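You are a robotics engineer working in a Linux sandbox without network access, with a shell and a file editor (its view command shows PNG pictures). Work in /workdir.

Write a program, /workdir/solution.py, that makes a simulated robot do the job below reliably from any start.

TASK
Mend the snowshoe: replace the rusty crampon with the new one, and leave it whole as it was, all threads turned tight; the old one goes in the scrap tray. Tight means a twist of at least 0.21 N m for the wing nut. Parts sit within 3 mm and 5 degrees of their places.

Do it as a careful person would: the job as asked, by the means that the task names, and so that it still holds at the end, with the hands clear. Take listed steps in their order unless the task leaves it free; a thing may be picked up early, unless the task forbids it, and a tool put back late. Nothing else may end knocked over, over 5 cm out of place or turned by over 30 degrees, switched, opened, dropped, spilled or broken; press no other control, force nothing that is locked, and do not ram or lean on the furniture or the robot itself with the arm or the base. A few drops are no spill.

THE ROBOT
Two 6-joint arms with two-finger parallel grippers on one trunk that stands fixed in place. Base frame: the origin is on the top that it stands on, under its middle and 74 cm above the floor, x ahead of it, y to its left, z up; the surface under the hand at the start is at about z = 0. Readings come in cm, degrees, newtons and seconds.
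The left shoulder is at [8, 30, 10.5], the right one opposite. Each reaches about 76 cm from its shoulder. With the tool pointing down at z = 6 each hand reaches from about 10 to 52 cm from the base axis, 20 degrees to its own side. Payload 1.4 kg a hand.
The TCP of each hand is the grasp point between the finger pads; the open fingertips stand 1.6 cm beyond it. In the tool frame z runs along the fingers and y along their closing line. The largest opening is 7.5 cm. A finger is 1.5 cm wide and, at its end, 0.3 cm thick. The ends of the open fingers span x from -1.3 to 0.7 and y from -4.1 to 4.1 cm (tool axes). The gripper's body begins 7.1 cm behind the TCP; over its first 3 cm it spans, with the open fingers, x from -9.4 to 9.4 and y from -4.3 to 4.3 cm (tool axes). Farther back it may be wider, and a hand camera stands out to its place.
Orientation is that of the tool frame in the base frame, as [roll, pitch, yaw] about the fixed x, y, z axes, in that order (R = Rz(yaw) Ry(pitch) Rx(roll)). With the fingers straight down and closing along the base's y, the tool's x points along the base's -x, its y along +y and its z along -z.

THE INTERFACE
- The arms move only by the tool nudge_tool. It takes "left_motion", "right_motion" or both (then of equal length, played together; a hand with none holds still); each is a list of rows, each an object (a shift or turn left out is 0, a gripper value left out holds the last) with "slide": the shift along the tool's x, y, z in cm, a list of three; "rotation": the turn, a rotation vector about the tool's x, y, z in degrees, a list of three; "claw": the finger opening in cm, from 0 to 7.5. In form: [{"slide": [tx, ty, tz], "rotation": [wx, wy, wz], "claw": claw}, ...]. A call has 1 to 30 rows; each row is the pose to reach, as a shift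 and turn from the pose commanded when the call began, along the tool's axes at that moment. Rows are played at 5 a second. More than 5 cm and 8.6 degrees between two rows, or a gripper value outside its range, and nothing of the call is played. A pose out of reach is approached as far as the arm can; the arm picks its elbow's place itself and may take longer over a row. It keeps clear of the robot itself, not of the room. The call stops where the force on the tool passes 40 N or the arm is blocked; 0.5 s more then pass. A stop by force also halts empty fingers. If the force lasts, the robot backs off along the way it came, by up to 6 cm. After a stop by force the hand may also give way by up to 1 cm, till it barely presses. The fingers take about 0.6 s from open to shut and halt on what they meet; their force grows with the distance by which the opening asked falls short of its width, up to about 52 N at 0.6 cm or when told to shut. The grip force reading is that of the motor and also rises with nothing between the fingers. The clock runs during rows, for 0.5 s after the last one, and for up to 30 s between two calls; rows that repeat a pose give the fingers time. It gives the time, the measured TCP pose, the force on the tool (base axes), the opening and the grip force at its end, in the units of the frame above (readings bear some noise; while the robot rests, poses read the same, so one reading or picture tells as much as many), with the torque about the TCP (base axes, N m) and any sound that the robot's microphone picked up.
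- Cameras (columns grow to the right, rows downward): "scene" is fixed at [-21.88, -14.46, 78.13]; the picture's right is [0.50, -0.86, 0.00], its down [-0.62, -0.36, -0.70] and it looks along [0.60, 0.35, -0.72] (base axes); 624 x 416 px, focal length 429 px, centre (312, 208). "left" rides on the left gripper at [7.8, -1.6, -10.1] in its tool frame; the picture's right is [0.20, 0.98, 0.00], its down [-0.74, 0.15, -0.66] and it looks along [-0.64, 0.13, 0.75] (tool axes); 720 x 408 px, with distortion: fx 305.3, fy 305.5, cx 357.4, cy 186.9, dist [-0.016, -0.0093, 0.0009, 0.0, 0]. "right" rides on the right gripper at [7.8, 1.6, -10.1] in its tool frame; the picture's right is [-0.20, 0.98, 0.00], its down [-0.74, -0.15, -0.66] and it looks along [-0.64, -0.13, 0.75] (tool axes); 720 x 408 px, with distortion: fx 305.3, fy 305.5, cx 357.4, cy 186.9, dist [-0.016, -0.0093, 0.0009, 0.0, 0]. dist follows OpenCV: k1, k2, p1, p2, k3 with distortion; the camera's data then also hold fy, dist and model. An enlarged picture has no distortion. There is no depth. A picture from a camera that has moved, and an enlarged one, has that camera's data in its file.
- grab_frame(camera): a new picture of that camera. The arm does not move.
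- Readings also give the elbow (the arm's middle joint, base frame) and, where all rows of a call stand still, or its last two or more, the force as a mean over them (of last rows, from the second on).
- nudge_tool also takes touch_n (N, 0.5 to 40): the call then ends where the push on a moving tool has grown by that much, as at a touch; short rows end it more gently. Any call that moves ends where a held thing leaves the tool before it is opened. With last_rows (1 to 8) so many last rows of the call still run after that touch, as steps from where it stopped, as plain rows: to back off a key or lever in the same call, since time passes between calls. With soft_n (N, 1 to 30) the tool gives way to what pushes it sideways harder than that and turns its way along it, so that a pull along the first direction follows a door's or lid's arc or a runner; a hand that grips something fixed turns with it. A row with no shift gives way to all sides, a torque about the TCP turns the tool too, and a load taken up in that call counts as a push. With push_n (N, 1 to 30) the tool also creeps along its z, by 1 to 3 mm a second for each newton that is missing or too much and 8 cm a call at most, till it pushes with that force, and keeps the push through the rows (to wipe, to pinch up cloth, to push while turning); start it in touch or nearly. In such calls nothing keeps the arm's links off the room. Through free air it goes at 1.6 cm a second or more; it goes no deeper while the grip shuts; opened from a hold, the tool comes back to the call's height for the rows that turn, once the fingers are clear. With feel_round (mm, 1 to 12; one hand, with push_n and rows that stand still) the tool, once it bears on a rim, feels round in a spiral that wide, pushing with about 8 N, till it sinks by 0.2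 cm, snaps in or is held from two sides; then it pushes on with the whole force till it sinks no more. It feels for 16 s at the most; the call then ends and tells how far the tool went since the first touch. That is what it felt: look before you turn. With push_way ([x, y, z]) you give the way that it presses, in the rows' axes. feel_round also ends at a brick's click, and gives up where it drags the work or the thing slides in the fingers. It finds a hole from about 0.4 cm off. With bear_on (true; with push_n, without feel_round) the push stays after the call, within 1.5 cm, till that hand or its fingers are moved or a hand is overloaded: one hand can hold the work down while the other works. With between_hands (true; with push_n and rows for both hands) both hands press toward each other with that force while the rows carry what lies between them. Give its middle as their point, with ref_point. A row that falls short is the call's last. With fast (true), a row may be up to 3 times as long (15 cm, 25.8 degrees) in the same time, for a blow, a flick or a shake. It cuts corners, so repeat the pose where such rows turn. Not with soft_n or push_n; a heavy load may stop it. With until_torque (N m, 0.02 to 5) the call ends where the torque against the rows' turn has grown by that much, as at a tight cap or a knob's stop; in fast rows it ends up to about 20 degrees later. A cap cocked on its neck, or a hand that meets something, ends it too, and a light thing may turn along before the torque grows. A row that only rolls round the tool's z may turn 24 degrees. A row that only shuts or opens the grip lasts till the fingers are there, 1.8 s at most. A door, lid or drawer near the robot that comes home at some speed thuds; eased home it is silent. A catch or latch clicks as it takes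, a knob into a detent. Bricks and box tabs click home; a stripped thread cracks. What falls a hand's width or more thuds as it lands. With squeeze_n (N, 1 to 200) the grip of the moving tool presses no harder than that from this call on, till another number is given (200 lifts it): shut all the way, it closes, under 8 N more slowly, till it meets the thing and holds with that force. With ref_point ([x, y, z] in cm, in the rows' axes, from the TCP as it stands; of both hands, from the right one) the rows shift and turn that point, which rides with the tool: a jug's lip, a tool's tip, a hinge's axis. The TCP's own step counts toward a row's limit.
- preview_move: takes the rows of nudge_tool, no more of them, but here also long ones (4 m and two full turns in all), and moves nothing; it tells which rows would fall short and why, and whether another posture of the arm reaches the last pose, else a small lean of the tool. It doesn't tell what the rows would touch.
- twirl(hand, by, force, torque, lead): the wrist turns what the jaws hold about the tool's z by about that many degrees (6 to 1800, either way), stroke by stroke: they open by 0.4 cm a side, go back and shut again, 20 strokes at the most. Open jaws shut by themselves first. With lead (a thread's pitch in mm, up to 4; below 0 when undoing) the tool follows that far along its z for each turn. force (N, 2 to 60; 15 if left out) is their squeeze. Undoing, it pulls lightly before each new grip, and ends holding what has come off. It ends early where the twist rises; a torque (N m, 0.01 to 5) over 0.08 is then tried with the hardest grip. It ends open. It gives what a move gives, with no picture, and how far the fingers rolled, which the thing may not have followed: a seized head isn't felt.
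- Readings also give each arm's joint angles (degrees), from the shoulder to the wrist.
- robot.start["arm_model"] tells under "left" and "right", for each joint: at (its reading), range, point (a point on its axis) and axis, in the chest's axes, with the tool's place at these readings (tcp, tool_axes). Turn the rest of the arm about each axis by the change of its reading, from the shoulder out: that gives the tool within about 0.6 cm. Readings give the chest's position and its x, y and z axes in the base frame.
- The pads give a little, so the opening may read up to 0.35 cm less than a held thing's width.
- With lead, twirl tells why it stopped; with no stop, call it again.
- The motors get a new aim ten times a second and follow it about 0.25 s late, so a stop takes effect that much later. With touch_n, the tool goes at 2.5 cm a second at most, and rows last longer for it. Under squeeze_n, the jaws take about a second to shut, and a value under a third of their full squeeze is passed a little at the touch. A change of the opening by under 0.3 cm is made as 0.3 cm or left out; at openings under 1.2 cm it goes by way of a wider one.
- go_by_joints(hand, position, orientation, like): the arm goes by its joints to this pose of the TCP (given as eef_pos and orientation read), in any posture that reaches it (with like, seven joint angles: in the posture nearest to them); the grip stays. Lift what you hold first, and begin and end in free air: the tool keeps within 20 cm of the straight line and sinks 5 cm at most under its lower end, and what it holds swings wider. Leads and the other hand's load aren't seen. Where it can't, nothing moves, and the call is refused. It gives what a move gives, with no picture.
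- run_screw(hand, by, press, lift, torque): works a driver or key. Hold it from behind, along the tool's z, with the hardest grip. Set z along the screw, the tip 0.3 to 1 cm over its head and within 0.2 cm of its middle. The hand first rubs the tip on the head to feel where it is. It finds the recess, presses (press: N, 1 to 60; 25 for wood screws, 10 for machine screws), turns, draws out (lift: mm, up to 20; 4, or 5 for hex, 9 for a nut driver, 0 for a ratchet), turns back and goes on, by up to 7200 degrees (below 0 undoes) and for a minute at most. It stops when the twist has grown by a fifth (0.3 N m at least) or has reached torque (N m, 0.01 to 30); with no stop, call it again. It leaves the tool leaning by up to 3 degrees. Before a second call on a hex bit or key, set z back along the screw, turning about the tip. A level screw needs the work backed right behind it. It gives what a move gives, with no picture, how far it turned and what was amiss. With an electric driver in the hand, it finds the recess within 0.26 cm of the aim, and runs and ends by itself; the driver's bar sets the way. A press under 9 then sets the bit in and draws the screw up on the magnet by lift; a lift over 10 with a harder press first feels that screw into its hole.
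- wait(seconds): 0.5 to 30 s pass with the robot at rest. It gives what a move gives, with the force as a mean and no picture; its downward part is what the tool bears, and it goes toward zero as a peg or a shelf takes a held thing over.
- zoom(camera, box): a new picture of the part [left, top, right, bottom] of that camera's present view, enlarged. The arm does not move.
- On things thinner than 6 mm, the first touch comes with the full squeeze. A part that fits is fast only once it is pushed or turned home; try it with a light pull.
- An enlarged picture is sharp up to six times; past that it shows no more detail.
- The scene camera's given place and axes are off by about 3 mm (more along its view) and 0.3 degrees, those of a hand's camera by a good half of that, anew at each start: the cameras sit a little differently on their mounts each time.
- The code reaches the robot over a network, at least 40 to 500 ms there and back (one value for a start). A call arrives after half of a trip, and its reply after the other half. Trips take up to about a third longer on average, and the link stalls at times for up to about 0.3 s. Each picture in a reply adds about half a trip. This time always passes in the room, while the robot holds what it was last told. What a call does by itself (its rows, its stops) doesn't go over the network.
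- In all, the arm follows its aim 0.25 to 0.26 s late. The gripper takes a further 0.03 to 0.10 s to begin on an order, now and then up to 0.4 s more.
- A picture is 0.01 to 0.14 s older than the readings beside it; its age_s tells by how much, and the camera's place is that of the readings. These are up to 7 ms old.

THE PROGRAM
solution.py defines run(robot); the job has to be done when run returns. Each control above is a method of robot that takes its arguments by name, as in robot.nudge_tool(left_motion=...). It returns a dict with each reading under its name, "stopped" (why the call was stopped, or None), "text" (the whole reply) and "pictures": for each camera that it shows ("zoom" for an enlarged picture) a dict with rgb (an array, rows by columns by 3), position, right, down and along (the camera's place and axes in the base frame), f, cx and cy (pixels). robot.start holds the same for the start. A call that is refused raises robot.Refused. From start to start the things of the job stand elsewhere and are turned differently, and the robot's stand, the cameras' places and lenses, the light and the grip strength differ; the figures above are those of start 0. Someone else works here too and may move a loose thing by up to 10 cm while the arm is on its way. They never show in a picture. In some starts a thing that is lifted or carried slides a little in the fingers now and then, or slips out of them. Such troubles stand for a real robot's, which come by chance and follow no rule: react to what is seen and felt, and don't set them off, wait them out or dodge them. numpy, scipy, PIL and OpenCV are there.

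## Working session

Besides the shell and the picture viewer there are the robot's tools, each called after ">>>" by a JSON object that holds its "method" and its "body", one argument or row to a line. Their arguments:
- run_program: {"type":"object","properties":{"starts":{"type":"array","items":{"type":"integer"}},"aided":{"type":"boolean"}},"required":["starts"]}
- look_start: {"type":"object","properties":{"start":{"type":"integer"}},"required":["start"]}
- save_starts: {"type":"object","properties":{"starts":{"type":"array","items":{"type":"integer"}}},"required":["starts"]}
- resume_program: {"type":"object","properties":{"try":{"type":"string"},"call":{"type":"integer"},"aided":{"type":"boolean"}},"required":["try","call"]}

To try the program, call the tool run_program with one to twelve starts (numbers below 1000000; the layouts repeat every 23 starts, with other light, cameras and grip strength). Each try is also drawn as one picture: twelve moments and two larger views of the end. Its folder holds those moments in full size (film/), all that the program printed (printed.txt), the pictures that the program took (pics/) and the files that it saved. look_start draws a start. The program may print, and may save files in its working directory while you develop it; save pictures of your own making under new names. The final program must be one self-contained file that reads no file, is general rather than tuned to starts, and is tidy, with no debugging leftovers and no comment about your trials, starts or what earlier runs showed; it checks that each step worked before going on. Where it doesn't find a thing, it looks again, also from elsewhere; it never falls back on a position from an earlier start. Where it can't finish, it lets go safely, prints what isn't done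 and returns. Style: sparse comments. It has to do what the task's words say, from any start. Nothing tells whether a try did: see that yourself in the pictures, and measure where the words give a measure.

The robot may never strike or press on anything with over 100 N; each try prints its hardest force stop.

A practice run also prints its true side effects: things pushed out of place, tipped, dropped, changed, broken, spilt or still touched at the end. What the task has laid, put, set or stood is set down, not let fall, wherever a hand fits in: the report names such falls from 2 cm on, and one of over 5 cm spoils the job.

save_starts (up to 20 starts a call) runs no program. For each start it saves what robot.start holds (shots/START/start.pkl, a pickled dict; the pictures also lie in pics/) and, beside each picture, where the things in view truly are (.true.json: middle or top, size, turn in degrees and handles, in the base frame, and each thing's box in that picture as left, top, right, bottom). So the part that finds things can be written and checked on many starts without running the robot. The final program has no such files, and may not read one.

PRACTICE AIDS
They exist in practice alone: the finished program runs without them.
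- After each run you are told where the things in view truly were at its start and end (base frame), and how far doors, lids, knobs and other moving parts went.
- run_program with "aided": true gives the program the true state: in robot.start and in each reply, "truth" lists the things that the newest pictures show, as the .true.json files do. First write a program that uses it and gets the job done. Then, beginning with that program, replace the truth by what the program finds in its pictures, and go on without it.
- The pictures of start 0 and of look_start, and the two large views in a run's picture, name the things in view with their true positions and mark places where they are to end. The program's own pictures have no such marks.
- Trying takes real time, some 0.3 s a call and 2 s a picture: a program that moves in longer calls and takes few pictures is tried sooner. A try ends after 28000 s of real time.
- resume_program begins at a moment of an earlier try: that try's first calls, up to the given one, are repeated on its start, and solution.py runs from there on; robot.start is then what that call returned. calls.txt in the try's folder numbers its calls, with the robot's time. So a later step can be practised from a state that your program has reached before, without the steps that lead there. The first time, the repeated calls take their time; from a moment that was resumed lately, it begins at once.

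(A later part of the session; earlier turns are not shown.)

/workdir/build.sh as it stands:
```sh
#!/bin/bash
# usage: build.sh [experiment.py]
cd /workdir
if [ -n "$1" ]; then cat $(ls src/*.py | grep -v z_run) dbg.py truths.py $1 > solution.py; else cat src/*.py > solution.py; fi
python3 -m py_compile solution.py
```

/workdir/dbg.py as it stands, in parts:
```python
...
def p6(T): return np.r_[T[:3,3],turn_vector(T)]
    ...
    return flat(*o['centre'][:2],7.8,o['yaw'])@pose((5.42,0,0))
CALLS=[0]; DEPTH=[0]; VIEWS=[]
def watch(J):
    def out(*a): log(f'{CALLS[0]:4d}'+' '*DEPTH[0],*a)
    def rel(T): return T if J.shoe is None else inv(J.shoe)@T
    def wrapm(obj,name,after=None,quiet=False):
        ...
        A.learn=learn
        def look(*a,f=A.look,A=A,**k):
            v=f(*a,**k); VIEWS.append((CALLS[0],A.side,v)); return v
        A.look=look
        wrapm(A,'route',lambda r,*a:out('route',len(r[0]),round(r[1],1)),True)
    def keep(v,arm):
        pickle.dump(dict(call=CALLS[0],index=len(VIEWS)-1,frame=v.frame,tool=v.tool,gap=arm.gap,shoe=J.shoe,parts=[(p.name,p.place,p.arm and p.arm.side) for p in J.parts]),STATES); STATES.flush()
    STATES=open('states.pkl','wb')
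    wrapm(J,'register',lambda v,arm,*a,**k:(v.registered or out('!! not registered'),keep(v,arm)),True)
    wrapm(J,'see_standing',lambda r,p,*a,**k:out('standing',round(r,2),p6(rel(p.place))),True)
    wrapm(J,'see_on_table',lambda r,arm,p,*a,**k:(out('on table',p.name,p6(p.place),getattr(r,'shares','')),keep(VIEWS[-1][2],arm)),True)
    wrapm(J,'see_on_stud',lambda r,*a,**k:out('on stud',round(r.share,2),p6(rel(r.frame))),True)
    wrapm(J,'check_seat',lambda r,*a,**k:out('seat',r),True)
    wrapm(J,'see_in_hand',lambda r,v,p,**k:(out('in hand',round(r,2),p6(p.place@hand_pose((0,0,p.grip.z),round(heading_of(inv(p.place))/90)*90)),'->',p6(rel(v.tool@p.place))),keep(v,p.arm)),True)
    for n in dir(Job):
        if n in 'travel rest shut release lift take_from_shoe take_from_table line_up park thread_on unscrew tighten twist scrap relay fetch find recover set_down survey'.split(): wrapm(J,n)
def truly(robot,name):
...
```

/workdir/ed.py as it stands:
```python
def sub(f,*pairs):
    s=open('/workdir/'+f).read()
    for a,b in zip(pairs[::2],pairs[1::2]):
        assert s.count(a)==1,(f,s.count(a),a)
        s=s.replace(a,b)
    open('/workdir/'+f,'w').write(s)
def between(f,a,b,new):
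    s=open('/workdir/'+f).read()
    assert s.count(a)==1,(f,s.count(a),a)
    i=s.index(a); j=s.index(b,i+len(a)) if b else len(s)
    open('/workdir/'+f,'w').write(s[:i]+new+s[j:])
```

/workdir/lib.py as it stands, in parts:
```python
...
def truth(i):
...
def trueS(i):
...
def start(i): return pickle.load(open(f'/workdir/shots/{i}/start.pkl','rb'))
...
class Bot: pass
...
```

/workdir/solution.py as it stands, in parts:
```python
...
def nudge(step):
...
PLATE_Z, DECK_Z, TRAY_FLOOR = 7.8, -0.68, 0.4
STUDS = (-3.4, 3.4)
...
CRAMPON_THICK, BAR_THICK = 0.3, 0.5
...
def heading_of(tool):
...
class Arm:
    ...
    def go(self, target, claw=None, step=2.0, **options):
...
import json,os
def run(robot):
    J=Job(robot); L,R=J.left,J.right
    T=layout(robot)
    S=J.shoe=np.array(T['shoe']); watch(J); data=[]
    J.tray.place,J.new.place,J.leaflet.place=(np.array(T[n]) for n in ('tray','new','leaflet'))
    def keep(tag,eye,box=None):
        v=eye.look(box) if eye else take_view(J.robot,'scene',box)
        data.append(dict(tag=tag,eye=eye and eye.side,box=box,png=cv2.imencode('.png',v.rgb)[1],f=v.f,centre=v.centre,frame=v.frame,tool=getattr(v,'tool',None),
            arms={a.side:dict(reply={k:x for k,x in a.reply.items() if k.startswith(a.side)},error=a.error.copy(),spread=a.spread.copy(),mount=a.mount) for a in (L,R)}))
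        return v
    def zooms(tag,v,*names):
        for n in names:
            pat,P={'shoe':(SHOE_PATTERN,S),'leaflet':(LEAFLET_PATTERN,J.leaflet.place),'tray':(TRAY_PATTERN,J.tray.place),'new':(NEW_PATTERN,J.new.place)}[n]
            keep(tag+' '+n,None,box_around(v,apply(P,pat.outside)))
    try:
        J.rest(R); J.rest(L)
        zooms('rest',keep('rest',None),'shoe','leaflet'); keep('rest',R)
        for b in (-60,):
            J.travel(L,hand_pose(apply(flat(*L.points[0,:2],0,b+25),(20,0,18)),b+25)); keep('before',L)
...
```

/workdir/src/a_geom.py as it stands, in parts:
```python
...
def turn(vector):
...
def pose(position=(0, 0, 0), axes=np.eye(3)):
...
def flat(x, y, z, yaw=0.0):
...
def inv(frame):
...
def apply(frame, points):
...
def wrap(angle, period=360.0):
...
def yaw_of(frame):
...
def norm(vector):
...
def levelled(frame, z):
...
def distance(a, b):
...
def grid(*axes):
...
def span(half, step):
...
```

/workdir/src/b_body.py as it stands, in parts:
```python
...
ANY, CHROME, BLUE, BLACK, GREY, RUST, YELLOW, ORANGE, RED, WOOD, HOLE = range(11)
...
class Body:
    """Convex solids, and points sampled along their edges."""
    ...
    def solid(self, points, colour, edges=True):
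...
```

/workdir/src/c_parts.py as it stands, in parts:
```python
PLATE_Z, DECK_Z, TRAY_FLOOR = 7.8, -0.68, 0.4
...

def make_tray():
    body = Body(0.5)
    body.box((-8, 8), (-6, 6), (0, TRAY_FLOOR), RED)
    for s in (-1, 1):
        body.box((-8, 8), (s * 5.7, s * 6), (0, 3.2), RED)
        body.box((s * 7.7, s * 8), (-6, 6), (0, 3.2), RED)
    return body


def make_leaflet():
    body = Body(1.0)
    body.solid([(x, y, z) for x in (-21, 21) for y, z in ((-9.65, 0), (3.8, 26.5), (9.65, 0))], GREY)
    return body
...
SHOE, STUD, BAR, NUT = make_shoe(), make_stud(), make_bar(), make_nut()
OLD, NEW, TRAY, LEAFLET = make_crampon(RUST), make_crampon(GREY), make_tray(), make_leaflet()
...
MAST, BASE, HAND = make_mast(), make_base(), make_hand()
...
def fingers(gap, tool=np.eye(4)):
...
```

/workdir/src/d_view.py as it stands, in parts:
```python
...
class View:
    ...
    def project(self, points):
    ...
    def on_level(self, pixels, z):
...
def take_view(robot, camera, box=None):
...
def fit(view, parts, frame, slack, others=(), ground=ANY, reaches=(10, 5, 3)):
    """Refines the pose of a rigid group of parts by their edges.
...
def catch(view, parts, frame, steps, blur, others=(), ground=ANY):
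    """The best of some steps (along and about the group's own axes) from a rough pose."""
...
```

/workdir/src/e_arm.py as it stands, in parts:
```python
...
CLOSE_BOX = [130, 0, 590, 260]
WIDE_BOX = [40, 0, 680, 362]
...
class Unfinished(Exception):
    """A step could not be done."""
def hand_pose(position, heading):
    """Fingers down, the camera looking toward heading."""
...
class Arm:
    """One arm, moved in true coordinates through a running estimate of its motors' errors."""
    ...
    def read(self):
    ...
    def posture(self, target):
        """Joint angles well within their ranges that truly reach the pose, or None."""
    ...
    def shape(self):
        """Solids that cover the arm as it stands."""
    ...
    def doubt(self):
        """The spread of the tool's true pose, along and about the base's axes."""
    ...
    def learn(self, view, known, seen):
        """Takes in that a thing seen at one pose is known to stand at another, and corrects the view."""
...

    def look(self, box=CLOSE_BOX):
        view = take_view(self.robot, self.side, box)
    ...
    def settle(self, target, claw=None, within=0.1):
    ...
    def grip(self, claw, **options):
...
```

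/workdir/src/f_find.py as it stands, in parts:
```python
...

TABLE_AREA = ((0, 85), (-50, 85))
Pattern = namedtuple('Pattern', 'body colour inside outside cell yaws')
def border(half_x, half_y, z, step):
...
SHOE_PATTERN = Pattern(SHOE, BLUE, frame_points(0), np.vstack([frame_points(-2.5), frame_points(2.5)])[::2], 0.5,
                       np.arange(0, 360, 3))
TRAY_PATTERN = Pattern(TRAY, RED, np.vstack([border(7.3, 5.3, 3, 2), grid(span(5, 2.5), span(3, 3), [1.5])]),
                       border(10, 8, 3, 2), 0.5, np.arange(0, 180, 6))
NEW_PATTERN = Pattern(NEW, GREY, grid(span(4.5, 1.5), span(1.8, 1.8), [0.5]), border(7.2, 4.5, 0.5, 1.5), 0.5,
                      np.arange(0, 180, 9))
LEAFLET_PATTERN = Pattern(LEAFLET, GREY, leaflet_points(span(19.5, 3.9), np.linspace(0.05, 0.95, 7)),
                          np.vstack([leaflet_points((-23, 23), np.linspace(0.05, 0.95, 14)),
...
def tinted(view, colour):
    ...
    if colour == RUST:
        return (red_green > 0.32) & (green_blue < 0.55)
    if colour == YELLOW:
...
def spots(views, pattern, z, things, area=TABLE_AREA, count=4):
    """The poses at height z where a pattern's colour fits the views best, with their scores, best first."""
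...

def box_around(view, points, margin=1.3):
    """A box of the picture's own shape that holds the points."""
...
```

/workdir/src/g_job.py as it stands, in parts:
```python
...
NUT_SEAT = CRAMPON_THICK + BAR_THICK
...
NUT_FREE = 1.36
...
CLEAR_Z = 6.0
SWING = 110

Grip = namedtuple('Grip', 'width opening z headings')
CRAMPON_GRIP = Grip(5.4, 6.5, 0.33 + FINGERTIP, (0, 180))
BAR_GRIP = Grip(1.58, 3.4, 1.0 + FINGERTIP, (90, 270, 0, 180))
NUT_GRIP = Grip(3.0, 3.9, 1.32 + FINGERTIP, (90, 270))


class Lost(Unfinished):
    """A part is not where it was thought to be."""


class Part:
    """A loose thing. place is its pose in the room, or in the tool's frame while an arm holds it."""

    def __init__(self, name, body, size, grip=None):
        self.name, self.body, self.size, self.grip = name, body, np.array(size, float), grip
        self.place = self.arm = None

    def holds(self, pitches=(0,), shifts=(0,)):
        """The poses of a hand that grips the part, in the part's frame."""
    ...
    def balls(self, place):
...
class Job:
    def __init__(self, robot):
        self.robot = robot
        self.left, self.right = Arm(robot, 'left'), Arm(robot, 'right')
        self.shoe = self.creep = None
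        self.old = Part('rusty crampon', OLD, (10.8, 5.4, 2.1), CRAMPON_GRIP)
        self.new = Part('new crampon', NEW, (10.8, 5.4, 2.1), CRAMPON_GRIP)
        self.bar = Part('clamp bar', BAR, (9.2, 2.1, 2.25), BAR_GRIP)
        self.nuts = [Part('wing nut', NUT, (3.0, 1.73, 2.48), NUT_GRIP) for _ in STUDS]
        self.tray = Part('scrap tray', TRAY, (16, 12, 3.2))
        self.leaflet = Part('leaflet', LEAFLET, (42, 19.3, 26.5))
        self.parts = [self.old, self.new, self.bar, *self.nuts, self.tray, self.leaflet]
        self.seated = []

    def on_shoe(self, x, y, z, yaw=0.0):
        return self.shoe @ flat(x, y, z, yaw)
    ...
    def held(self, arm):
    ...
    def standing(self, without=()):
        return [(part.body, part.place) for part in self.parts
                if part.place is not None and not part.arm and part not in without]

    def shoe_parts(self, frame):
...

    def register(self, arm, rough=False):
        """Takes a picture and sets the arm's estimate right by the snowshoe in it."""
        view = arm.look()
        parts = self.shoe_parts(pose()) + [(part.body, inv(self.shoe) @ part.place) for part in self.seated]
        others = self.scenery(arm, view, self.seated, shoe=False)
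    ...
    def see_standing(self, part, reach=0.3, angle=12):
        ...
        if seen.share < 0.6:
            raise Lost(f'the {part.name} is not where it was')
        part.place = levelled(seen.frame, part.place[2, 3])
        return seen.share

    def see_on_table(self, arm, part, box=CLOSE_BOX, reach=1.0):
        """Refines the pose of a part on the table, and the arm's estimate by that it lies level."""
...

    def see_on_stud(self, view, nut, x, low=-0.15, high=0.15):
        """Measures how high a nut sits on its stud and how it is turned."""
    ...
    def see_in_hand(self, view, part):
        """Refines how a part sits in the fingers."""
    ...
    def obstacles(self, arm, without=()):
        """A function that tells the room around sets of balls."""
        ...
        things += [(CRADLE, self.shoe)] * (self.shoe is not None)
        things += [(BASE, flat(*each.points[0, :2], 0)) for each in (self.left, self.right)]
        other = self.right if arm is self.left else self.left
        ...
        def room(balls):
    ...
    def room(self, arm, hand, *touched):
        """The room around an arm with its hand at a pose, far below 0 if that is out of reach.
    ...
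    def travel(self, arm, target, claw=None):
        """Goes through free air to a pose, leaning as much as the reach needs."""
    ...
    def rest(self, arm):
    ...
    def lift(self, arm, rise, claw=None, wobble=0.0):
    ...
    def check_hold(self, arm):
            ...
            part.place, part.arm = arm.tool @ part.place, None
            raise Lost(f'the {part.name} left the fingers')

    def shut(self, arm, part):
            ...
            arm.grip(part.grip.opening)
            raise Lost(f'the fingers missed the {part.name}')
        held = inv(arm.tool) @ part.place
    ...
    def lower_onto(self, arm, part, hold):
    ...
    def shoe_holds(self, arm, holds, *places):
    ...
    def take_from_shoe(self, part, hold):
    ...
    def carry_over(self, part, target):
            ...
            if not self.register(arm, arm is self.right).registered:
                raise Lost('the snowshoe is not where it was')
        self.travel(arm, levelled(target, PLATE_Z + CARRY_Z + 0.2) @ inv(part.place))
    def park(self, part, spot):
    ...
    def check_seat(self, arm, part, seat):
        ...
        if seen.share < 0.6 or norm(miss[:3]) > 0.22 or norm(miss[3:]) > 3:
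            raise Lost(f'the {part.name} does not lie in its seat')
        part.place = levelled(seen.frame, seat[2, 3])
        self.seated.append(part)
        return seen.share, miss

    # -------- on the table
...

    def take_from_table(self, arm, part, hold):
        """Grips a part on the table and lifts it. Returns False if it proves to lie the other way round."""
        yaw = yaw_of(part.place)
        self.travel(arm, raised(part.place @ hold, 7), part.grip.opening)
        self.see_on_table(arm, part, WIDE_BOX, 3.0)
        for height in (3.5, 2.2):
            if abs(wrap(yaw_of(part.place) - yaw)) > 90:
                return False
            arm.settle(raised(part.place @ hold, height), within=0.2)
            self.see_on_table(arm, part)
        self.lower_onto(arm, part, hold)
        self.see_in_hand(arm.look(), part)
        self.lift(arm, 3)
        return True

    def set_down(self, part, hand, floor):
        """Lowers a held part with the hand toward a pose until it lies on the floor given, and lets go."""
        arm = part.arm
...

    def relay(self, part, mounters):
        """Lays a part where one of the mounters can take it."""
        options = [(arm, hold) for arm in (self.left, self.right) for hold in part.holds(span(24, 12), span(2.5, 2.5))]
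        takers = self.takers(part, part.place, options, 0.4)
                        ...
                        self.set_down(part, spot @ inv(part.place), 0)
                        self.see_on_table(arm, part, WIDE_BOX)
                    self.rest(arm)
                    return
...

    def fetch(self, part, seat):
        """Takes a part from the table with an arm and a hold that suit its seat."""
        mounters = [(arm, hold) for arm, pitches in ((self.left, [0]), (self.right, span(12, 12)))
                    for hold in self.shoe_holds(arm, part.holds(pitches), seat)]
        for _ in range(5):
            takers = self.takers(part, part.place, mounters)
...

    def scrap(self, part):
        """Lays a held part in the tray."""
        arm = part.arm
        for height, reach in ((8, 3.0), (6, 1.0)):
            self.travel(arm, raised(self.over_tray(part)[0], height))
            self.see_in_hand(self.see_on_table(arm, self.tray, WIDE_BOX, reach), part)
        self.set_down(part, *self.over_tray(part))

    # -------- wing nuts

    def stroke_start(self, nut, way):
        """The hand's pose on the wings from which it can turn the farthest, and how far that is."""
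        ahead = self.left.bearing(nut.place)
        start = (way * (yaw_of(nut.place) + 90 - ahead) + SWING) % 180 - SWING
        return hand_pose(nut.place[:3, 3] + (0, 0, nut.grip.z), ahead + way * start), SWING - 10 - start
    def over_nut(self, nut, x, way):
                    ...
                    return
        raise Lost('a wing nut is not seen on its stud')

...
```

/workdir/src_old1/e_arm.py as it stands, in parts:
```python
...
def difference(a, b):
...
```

```bash
cd /workdir && cp -r src src_bak2 && python3 - <<'E'
from ed import *
between('src/c_parts.py','def make_tray():','def make_leaflet():','''def make_tray():
    body = Body(0.4)
    arc = np.radians([0, 30, 60, 90])
    outer, inner = (np.vstack([((7.03, 5.03) + radius * np.c_[np.cos(arc), np.sin(arc)])[::x * y] * (x, y)
                               for x, y in ((1, 1), (-1, 1), (-1, -1), (1, -1))]) for radius in (0.9, 0.65))
    body.solid([(*point, z) for point in outer for z in (0.15, TRAY_FLOOR)], RED, False)
    for k in range(len(outer)):
        body.solid([(*point, z) for point in (outer[k - 1], outer[k], inner[k - 1], inner[k]) for z in (0.15, 3.17)], RED)
    return body


''')
s=open('src/f_find.py').read()
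s=s[:s.index('def box_around(')]+'''def area_around(frame, reach=14):
    return np.add.outer(frame[:2, 3], (-reach, reach))


def box_around(view, points, margin=1.3):
    """A box of the picture's own shape that holds the points."""
    pixels = np.clip(view.project(points), 0, view.size)
    half = view.size / 2 * np.clip((np.ptp(pixels, axis=0) * margin / view.size).max(), 0.17, 1)
    middle = np.clip((pixels.min(0) + pixels.max(0)) / 2, half, view.size - half)
    return np.r_[middle - half, middle + half].round().astype(int).tolist()


def fit_lying(view, body, guess, things, reach, slack):
    """Fits the edges of a thing that lies level, from a rough pose. A new crampon is tried both ways round."""
    alone, pixel = [(body, pose())], distance(guess, view.frame) / view.f
    step = max(3 * pixel, reach / 10)
    steps = grid(span(reach, step), span(reach, step), [0], [0], [0], span(9, 3))
    seen = fit(view, alone, catch(view, alone, guess, steps, step / pixel, things, WOOD), slack, things, WOOD, (12, 8, 5, 3))
    if body is NEW:
        other = fit(view, alone, seen.frame @ flat(0, 0, 0, 180), slack, things, WOOD, (8, 5, 3))
        return max(seen, other, key=lambda found: found.share)
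    return seen
'''
s=s.replace("TABLE_AREA = ((0, 85), (-50, 85))","TABLE_AREA = ((0, 75), (-45, 78))")
s=s.replace("LEAFLET_PATTERN = ","OLD_PATTERN = NEW_PATTERN._replace(body=OLD, colour=RUST)\nLEAFLET_PATTERN = ")
s=s.replace("return (red_green > 0.32) & (green_blue < 0.55)","return (red_green > 0.32) & (red_green < 0.8) & (green_blue < 0.55)")
open('src/f_find.py','w').write(s)

sub('src/e_arm.py','''    def look(self, box=CLOSE_BOX):''','''    def look(self, box):''')
g='src/g_job.py'
sub(g,'''    def __init__(self, name, body, size, grip=None):
        self.name, self.body, self.size, self.grip = name, body, np.array(size, float), grip
''','''    def __init__(self, name, pattern, size, grip=None):
        self.name, self.pattern, self.body, self.size, self.grip = name, pattern, pattern.body, np.array(size), grip
''',
"'rusty crampon', OLD,","'rusty crampon', OLD_PATTERN,","'new crampon', NEW,","'new crampon', NEW_PATTERN,","'clamp bar', BAR,","'clamp bar', BAR_PATTERN,",
"'wing nut', NUT,","'wing nut', NUT_PATTERN,","'scrap tray', TRAY,","'scrap tray', TRAY_PATTERN,","'leaflet', LEAFLET,","'leaflet', LEAFLET_PATTERN,",
'''        self.left, self.right = Arm(robot, 'left'), Arm(robot, 'right')
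''','''        self.arms = self.left, self.right = Arm(robot, 'left'), Arm(robot, 'right')
''',
'''    def register(self, arm, rough=False):
        """Takes a picture and sets the arm's estimate right by the snowshoe in it."""
        view = arm.look()
''','''    def look(self, eye, box=None):
        """A picture by an arm's camera or, with no arm, by the fixed one, which knows what the arms hide in it."""
        view = eye.look(box) if eye else take_view(self.robot, 'scene', box)
        view.arms = [(MAST, pose())] + [(part.body, part.arm.tool @ part.place) for part in self.parts if part.arm]
        for arm in self.arms:
            view.arms += fingers(arm.gap, arm.tool) if arm is eye else arm.shape()
        return view

    def spot(self, eye, pattern, z, things, area):
        """The pose of a thing that a camera finds by its colour and confirms by its edges, or None."""
        view = self.look(eye)
        for guess, score in spots([view], pattern, z, things, area):
            if score > 0.4:
                close = self.look(eye, box_around(view, apply(guess, pattern.outside), 2.5 if eye else 1.3))
                slack = [2, 2, 2, 3, 3, 6] if eye else [1, 1, 0.3, 0.4, 0.4, 6]
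                seen = fit_lying(close, pattern.body, guess, things + close.arms, 2.0, slack)
                if seen.share > 0.62:
                    middle = seen.frame[:3, 3] if eye else close.on_level(close.project(seen.frame[:3, 3]), z)
                    return flat(*middle[:2], z, yaw_of(seen.frame))
        return None

    def find(self, name, pattern, z, things, area=TABLE_AREA):
        """Searches with the fixed camera and with the hands' cameras from one lookout after another."""
        for arm, bearing in [(self.left, None)] + [(arm, way * bearing) for arm, way in zip(self.arms, (-1, 1))
                                                   for bearing in LOOKOUTS]:
            if bearing is not None:
                lookout = flat(*arm.points[0, :2], 0, bearing) @ LOOKOUT
                if self.room(arm, lookout) < 2:
                    continue
                self.travel(arm, lookout)
            places = (self.spot(eye, pattern, z, things, area) for eye in (None, arm))
            place = next((place for place in places if place is not None), None)
            if arm is self.right:
                self.rest(arm)
            if place is not None:
                return place
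        raise Unfinished(f'the {name} is not found')

    def find_on_table(self, part):
        part.place = self.find(part.name, part.pattern, 0, self.shoe_parts(self.shoe) + self.standing([part]))

    def register(self, arm, rough=False):
        """Takes a picture and sets the arm's estimate right by the snowshoe in it."""
        view = arm.look(CLOSE_BOX)
''')
between(g,'    def see_on_table(','    def see_on_stud(','''    def see_on_table(self, arm, part, wide=False):
        """Refines the pose of a part on the table, and the arm's estimate by that it lies level."""
        view = self.look(arm, WIDE_BOX if wide else CLOSE_BOX)
        guess, z = part.place, part.place[2, 3]
        others = self.shoe_parts(self.shoe) + self.standing([part])
        if wide:
            guess = spots([view], part.pattern, z, others, area_around(guess), 1)[0][0]
            guess = flat(*guess[:3, 3], yaw_of(part.place) + wrap(yaw_of(guess) - yaw_of(part.place), 180))
        slack = np.r_[1, 1, 0.25 + arm.doubt()[2], [0.4 + arm.doubt()[3:5].max()] * 2, 8]
        seen = fit_lying(view, part.body, guess, others + view.arms, 1.2, slack)
        if seen.share < 0.6:
            raise Lost(part)
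        from_tool, free = inv(view.tool) @ seen.frame, np.diag([30.0, 30, 0, 0, 0, 30]) ** 2
        arm.learn(view, levelled(seen.frame, z), seen._replace(spread=seen.spread + free))
        part.place = levelled(arm.tool @ from_tool, z)
        return view

''')
sub(g,'''    """A part is not where it was thought to be."""
''','''    """A part is not where it was thought to be."""

    def __init__(self, part, how='is not where it was'):
        super().__init__(f'the {part.name} {how}')
        self.part = part
''',
"raise Lost(f'the {part.name} is not where it was')","raise Lost(part)",
"raise Lost(f'the {part.name} left the fingers')","raise Lost(part, 'left the fingers')",
"raise Lost(f'the fingers missed the {part.name}')","raise Lost(part, 'was not between the fingers')",
"raise Lost('the snowshoe is not where it was')","raise Unfinished('the snowshoe is not where it was')",
"raise Lost(f'the {part.name} does not lie in its seat')","raise Lost(part, 'does not lie in its seat')",
"raise Lost('a wing nut is not seen on its stud')","raise Lost(nut, 'is not seen on its stud')",
'''        self.seated.append(part)
        return seen.share, miss
''','''        self.seated.append(part)
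''',
'''        part.place = levelled(seen.frame, part.place[2, 3])
        return seen.share
''','''        part.place = levelled(seen.frame, part.place[2, 3])
''',
'''SWING = 110
''','''SWING = 110
LOOKOUT = pose((16, 0, 20), turn((0, -25, 0))) @ hand_pose((0, 0, 0), 0)
LOOKOUTS = (75, 30, -15, -60)
''')
between(g,'    def take_from_table(','    def set_down(','''    def take_from_table(self, arm, part, hold):
        """Grips a part on the table and lifts it. Returns False if it proves to lie otherwise than planned for."""
        planned = part.place
        self.travel(arm, raised(part.place @ hold, 7), part.grip.opening)
        self.see_on_table(arm, part, wide=True)
        for height in (3.5, 2.2):
            change = difference(part.place, planned)
            if norm(change[:3]) > 4 or abs(change[5]) > 20 or self.room(arm, part.place @ hold, part) < 0:
                return False
            arm.settle(raised(part.place @ hold, height), within=0.2)
            self.see_on_table(arm, part)
        self.lower_onto(arm, part, hold)
        self.see_in_hand(arm.look(CLOSE_BOX), part)
        self.lift(arm, 3)
        return True

''')
sub(g,'''                        self.see_in_hand(arm.look(), part)
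''','''                        self.see_in_hand(arm.look(CLOSE_BOX), part)
''','''self.see_on_table(arm, part, WIDE_BOX)
''','''self.see_on_table(arm, part, wide=True)
''','''        mounters = [(arm, hold) for arm, pitches in ((self.left, [0]), (self.right, span(12, 12)))
                    for hold in self.shoe_holds(arm, part.holds(pitches), seat)]
''','''        mounters = [(arm, hold) for arm in self.arms for hold in self.shoe_holds(arm, part.holds(span(12, 12)), seat)]
''',"for arm in (self.left, self.right) for hold","for arm in self.arms for hold","for each in (self.left, self.right)]","for each in self.arms]")
between(g,'    def scrap(','    # -------- wing nuts','''    def scrap(self, part):
        """Lays a held part in the tray."""
        arm = part.arm
        for height in (8, 6, 6, 6):
            planned = self.tray.place
            self.travel(arm, raised(self.over_tray(part)[0], height))
            self.see_in_hand(self.see_on_table(arm, self.tray, wide=True), part)
            if height == 6 and distance(self.tray.place, planned) < 1:
                break
        self.set_down(part, *self.over_tray(part))
        self.see_on_table(arm, part, wide=True)
        self.see_on_table(arm, self.tray, wide=True)

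''')
s=open('src/f_find.py').read()
s=s.replace("LEAFLET_PATTERN = ","""BAR_PATTERN = Pattern(BAR, YELLOW, grid(span(4.2, 0.7), span(0.7, 0.7), [0.5]), border(5.6, 2.1, 0.5, 0.7), 0.25,
                      np.arange(0, 180, 6))
NUT_PATTERN = Pattern(NUT, GREY, grid(span(1.2, 0.3), [0], [1.0, 2.0]), border(2.4, 1.8, 0, 0.6), 0.25,
                      np.arange(0, 180, 15))
LEAFLET_PATTERN = """)
open('src/f_find.py','w').write(s)
E
cat > t19.py <<'E'
from lib import *
r=Bot(); r.start=start(6); J=Job(r)
print(LOOKOUT)
for i in (6,9,4,19):
  r.start=start(i); J=Job(r); t=truth(i); J.shoe=trueS(i)
  o=[o for o in t['leaflet'] if o['yaw']!=45][0]; J.leaflet.place=flat(*o['centre'][:2],0,o['yaw'])
  for A in J.arms:
    print(i,A.side,[(b,round(float(J.room(A,flat(*A.points[0,:2],0,b*(1 if A is J.right else -1))@LOOKOUT)),1)) for b in LOOKOUTS],A.posture(flat(*A.points[0,:2],0,0)@LOOKOUT))
print(A.limits)
E
python3 t19.py
```

```text
[[-0.91  0.    0.42 16.  ]
 [ 0.    1.    0.    0.  ]
 [-0.42  0.   -0.91 20.  ]
 [ 0.    0.    0.    1.  ]]
6 left [(75, 1.9), (30, 1.9), (-15, 1.9), (-60, 1.9)] [ -0.01 -33.97 111.27  77.69  90.    -0.01]
6 right [(75, 2.0), (30, 2.0), (-15, 2.0), (-60, 2.0)] [ -0.03 -33.95 111.27  77.68  89.99  -0.03]
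9 left [(75, 2.0), (30, 2.0), (-15, 2.0), (-60, 2.0)] [  0.03 -33.98 111.33  77.64  90.01   0.02]
9 right [(75, 2.0), (30, 2.0), (-15, 2.0), (-60, 2.0)] [ -0.01 -33.99 111.33  77.66  90.    -0.  ]
4 left [(75, 2.0), (30, 2.0), (-15, 2.0), (-60, 2.0)] [ -0.02 -33.96 111.3   77.66  89.99  -0.02]
4 right [(75, 2.0), (30, 2.0), (-15, 2.0), (-60, 2.0)] [ -0.01 -33.95 111.27  77.68  90.    -0.01]
19 left [(75, 1.9), (30, 1.9), (-15, 1.9), (-60, 1.9)] [ -0.01 -33.95 111.24  77.71  89.99  -0.01]
19 right [(75, 1.9), (30, 1.9), (-15, 1.9), (-60, 1.9)] [ -0.   -33.96 111.25  77.7   89.99   0.  ]
[[-148.  173.]
 [ -88.  118.]
 [   2.  175.]
 [ -88.   88.]
 [   2.  178.]
 [-118.  118.]]
```

```bash
cd /workdir && python3 - <<'E'
from ed import *
g='src/g_job.py'
sub(g,"LOOKOUT = pose((16, 0, 20)","LOOKOUT = pose((20, 0, 21)",
'''        self.seated = []

''','''        self.seated, self.missing = [], []

''',
"if part.place is not None and not part.arm and part not in without]","if part.place is not None and not part.arm and part not in (*without, *self.missing)]",
'''        self.see_on_table(arm, part, wide=True)
        self.see_on_table(arm, self.tray, wide=True)
''','''        part.place = levelled(part.place, TRAY_FLOOR)
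        self.see_on_table(arm, part, wide=True)
        self.see_on_table(arm, self.tray, wide=True)
''')
between(g,'    def relay(','    def fetch(','''    def free_spots(self, part, near):
        """Free places for a part on the table, roomy and near ones first."""
        places = [flat(x, y, 0, yaw) for x, y, yaw in grid(range(8, 35, 2), range(-22, 25, 2), range(0, 360, 20))]
        rooms = self.obstacles(self.left, [part])(np.array([part.balls(raised(place, 2.5)) for place in places]))
        costs = [distance(place, near) + abs(wrap(yaw_of(place) - yaw_of(near))) / 15 - 4 * min(room, 5)
                 for place, room in zip(places, rooms)]
        return [places[k] for k in np.argsort(costs) if rooms[k] > 2]

    def lay_on_table(self, part, spot):
        arm = part.arm
        self.travel(arm, raised(spot, 4) @ inv(part.place))
        self.see_in_hand(arm.look(CLOSE_BOX), part)
        self.set_down(part, spot @ inv(part.place), 0)

    def relay(self, part, mounters):
        """Lays a part where one of the mounters can take it."""
        options = [(arm, hold) for arm in self.arms for hold in part.holds(span(24, 12), span(part.grip.slide, 2.5))]
        free = self.free_spots(part, part.place)
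        slips = grid((-0.7, 0.7), (-0.7, 0.7), [0], [0], [0], (-5, 5))
        for arm, hold in self.takers(part, part.place, options, 0.4)[:6]:
            for spot in free:
                if (all(self.takers(part, spot @ nudge(slip), mounters) for slip in slips)
                        and self.takers(part, spot, [(arm, hold)])):
                    if self.take_from_table(arm, part, hold):
                        self.lay_on_table(part, spot)
                        self.see_on_table(arm, part, wide=True)
                    self.rest(arm)
                    return
        raise Unfinished(f'the {part.name} is out of reach')

''')
sub(g,"'width opening z headings')","'width opening z headings slide')","(0, 180))\n","(0, 180), 2.5)\n","(90, 270, 0, 180))\n","(90, 270, 0, 180), 0)\n","(90, 270))\n","(90, 270), 0)\n")
open('src/h_steps.py','w').write('''

# ---------------------------------------------------------------- the steps

NUT_SPOTS = ((-9.3, -2.9), (-9.3, 2.9))
BAR_SPOT = (-19.5, 0)
TRIES = 5


class Mender(Job):
    """The steps of the job. Each can be begun anew from wherever a mishap left its part."""

    def steps(self):
        return [('find the things', self.survey),
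                ('take off the rear wing nut', lambda: self.remove_nut(0)),
                ('take off the front wing nut', lambda: self.remove_nut(1)),
                ('take off the clamp bar', self.remove_bar),
                ('scrap the rusty crampon', self.remove_crampon),
                ('fit the new crampon', lambda: self.mount(self.new, 0)),
                ('fit the clamp bar', lambda: self.mount(self.bar, CRAMPON_THICK)),
                ('tighten the front wing nut', lambda: self.mount_nut(1)),
                ('tighten the rear wing nut', lambda: self.mount_nut(0))]

    def survey(self):
        self.rest(self.right)
        self.rest(self.left)
        views = [self.look(None)]
        self.shoe = self.find('snowshoe', SHOE_PATTERN, PLATE_Z, [])
        self.old.place, self.bar.place = self.shoe, self.on_shoe(0, 0, CRAMPON_THICK)
        for nut, x in zip(self.nuts, STUDS):
            nut.place = self.on_shoe(x, 0, NUT_SEAT)
        self.seated = [self.old, self.bar]
        for swing in (0, 70, -70):
            self.overlook(swing)
            views.append(self.look(self.left))
        views.append(self.look(None))
        place, score = spots(views, LEAFLET_PATTERN, 0, self.shoe_parts(self.shoe), area_around(self.shoe, 40), 1)[0]
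        self.leaflet.place = place if score > 0.35 else None
        self.find_on_table(self.new)
        self.find_on_table(self.tray)

    def overlook(self, swing=0):
        """Takes the left hand over the binding plate and sets its estimate right there."""
        self.travel(self.left, hand_pose(self.on_shoe(0, 0, 7)[:3, 3], self.left.bearing(self.shoe) + swing), 5)
        if not self.register(self.left, swing == 0).registered:
            raise Unfinished('the snowshoe is not where it was')

    def facing(self, nut, place):
        """A place for a held nut, turned so that the hand is at ease there."""
        return flat(*place[:3, 3], nut.arm.bearing(place) - 75 - heading_of(inv(nut.place)))

    def on_stud(self, nut, x):
        return not nut.arm and norm(apply(inv(self.shoe), nut.place[:3, 3])[:2] - (x, 0)) < 0.3

    def take(self, part, goal):
        """Gets a part into a hand, with a hold that suits the place where it is to go."""
        if part.arm:
            return
        if self.height(part.place) < -3:
            self.fetch(part, goal)
            return
        if part in self.nuts:
            ease = self.left.bearing(part.place) - 20
            holds = sorted(part.holds(), key=lambda hold: abs(wrap(heading_of(part.place @ hold) - ease)))
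        else:
            holds = self.shoe_holds(self.left, part.holds(), part.place, goal)
        if not holds:
            raise Unfinished(f'the {part.name} is out of reach')
        self.take_from_shoe(part, holds[0])

    def remove_nut(self, index):
        nut, spot = self.nuts[index], self.on_shoe(*NUT_SPOTS[index], DECK_Z)
        if self.on_stud(nut, STUDS[index]):
            self.unscrew(nut, STUDS[index])
        self.take(nut, spot)
        self.park(nut, self.facing(nut, spot))

    def remove_bar(self):
        spot = self.on_shoe(*BAR_SPOT, DECK_Z)
        self.take(self.bar, spot)
        self.park(self.bar, spot)

    def in_tray(self, part):
        return not part.arm and np.all(np.abs(apply(inv(self.tray.place), part.place[:3, 3])) < (4, 3.5, 1))

    def remove_crampon(self):
        if not self.in_tray(self.old):
            self.take(self.old, self.shoe)
            self.scrap(self.old)
        if not self.in_tray(self.old):
            raise Unfinished('the rusty crampon is not in the tray')
        self.rest(self.left)

    def mount(self, part, height):
        seat = self.on_shoe(0, 0, height)
        self.take(part, seat)
        arm = part.arm
        self.thread_on(part, seat)
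        self.check_seat(arm, part, seat)
        if arm is self.right:
            self.rest(arm)

    def mount_nut(self, index):
        nut, x = self.nuts[index], STUDS[index]
        if not self.on_stud(nut, x):
            seat = self.on_shoe(x, 0, NUT_FREE)
            self.take(nut, seat)
            self.thread_on(nut, self.facing(nut, seat))
        self.tighten(nut, x)

    def back_off(self, arm):
        self.lift(arm, min(5, CLEAR_Z - self.height(arm.tool)))

    def locate(self, part):
        if self.height(part.place) < -3:
            self.find_on_table(part)
        else:
            self.overlook()

    def attempt(self, step):
        """Runs a step. After a mishap it backs off, finds what is missing and begins the step anew."""
        for number in range(1, TRIES + 1):
            try:
                if number > 1:
                    for arm in self.arms:
                        self.back_off(arm)
                while self.missing:
                    self.locate(self.missing[0])
                    self.missing.pop(0)
                return step()
            except Unfinished as trouble:
                if isinstance(trouble, Lost) and trouble.part not in self.missing:
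                    self.missing.append(trouble.part)
                if number == TRIES:
                    raise
                print(f'Trying again: {trouble}.')

    def clear_hand(self, arm):
        """Lays down what an arm still holds and takes the arm out of the way."""
        self.back_off(arm)
        part = self.held(arm)
        if part:
            hold = inv(part.place)
            for spot in self.free_spots(part, arm.tool @ part.place):
                if self.takers(part, spot, [(arm, hold)]):
                    self.lay_on_table(part, spot)
                    break
        self.rest(arm)
''')
open('src/z_run.py','w').write('''

def run(robot):
    job = Mender(robot)
    steps = job.steps()
    try:
        while steps:
            job.attempt(steps[0][1])
            steps.pop(0)
        print('The snowshoe is mended.')
    except (Unfinished, robot.Refused) as trouble:
        print(f'Stopped: {trouble}. Not done: {", ".join(name for name, _ in steps)}.')
    for arm in job.arms:
        try:
            job.clear_hand(arm)
        except (Unfinished, robot.Refused) as trouble:
            print(f'The {arm.side} hand is not clear: {trouble}.')
''')
s=open('dbg.py').read()
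s=s.replace("wrapm(J,'see_standing',lambda r,p,*a,**k:out('standing',round(r,2),p6(rel(p.place))),True)","wrapm(J,'see_standing',lambda r,p,*a,**k:out('standing',p6(rel(p.place))),True)")
s=s.replace(",getattr(r,'shares',''))",")")
s=s.replace("    wrapm(J,'check_seat',lambda r,*a,**k:out('seat',r),True)\n","""    wrapm(J,'check_seat',lambda r,a,p,*b,**k:out('seat',p.name,p6(rel(p.place))),True)
    wrapm(J,'find',lambda r,*a,**k:out('found',a[0],p6(r)),True)
    g=globals()
    def spots_(*a,f=spots,**k):
        r=f(*a,**k); out('spots',[(p6(F)[[0,1,5]].round(1).tolist(),round(s,2)) for F,s in r[:2]]); return r
    def fit_lying_(*a,f=fit_lying,**k):
        r=f(*a,**k); out('lying',round(r.share,2),p6(r.frame)); return r
    g['spots'],g['fit_lying']=spots_,fit_lying_
""")
s=s.replace("for n in dir(Job):","for n in dir(J):").replace("relay fetch find recover set_down survey","relay fetch locate set_down survey remove_nut remove_bar remove_crampon mount mount_nut overlook clear_hand lay_on_table")
s=s.replace("""        def look(*a,f=A.look,A=A,**k):
            v=f(*a,**k); VIEWS.append((CALLS[0],A.side,v)); return v
        A.look=look
""","")
s=s.replace("    def keep(v,arm):","""    def take_view_(robot,camera,box=None,f=take_view):
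        v=f(robot,camera,box); COUNT[box is None]+=1; v.index=(camera if box is None else 'zoom',CALLS[0]); VIEWS[:]=[(CALLS[0],camera,v)]; return v
    globals()['take_view']=take_view_
    def keep(v,arm):""").replace("CALLS=[0];","CALLS=[0]; COUNT=[0,0];").replace("index=len(VIEWS)-1","index=COUNT[0]-1")
s+='''
class Mender(Mender):
    def __init__(self,robot):
        super().__init__(robot); watch(self)
'''
open('dbg.py','w').write(s)
open('build.sh','w').write('''#!/bin/bash
# usage: build.sh [dbg | experiment.py]
cd /workdir
if [ "$1" = dbg ]; then cat $(ls src/*.py | grep -v z_run) dbg.py src/z_run.py > solution.py
elif [ -n "$1" ]; then cat $(ls src/*.py | grep -v z_run) dbg.py truths.py $1 > solution.py; else cat src/*.py > solution.py; fi
python3 -m py_compile solution.py
''')
E
sed -i "s/pattern, z, things + view.arms/&/" src/f_find.py; ./build.sh dbg; python3 t19.py | tail -9; python3 -m pyflakes solution.py | head -20; ls runs/020_start115/pics | head -40 | tr '\n' ' '; head -8 runs/020_start115/calls.txt | cut -c1-150
```

```text
4 right [(75, 3.0), (30, 3.0), (-15, 3.0), (-60, 3.0)] [ -0.01 -25.14 104.97  75.18  90.    -0.  ]
19 left [(75, 2.9), (30, 2.9), (-15, 2.9), (-60, 2.9)] [ -0.01 -25.14 104.93  75.21  89.99  -0.01]
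19 right [(75, 2.9), (30, 2.9), (-15, 2.9), (-60, 2.9)] [ -0.   -25.15 104.95  75.2   89.99   0.  ]
[[-148.  173.]
 [ -88.  118.]
 [   2.  175.]
 [ -88.   88.]
 [   2.  178.]
 [-118.  118.]]
000_left.json 000_left.png 000_right.json 000_right.png 000_scene.json 000_scene.png 004_scene.json 004_scene.png 005_zoom.json 005_zoom.png 006_zoom.json 006_zoom.png 007_right.json 007_right.png 010_left.json 010_left.png 012_zoom.json 012_zoom.png 013_left.json 013_left.png 016_zoom.json 016_zoom.png 017_left.json 017_left.png 019_zoom.json 019_zoom.png 020_left.json 020_left.png 021_scene.json 021_scene.png 022_zoom.json 022_zoom.png 023_zoom.json 023_zoom.png 026_left.json 026_left.png 028_left.json 028_left.png 032_right.json 032_right.png 1 2.8 s nudge_tool
2 5.6 s nudge_tool
3 5.9 s grab_frame
4 6.3 s zoom
5 6.7 s zoom
6 7.1 s grab_frame
7 11.7 s nudge_tool
8 12.0 s grab_frame
python3.13: No module named pyflakes
```

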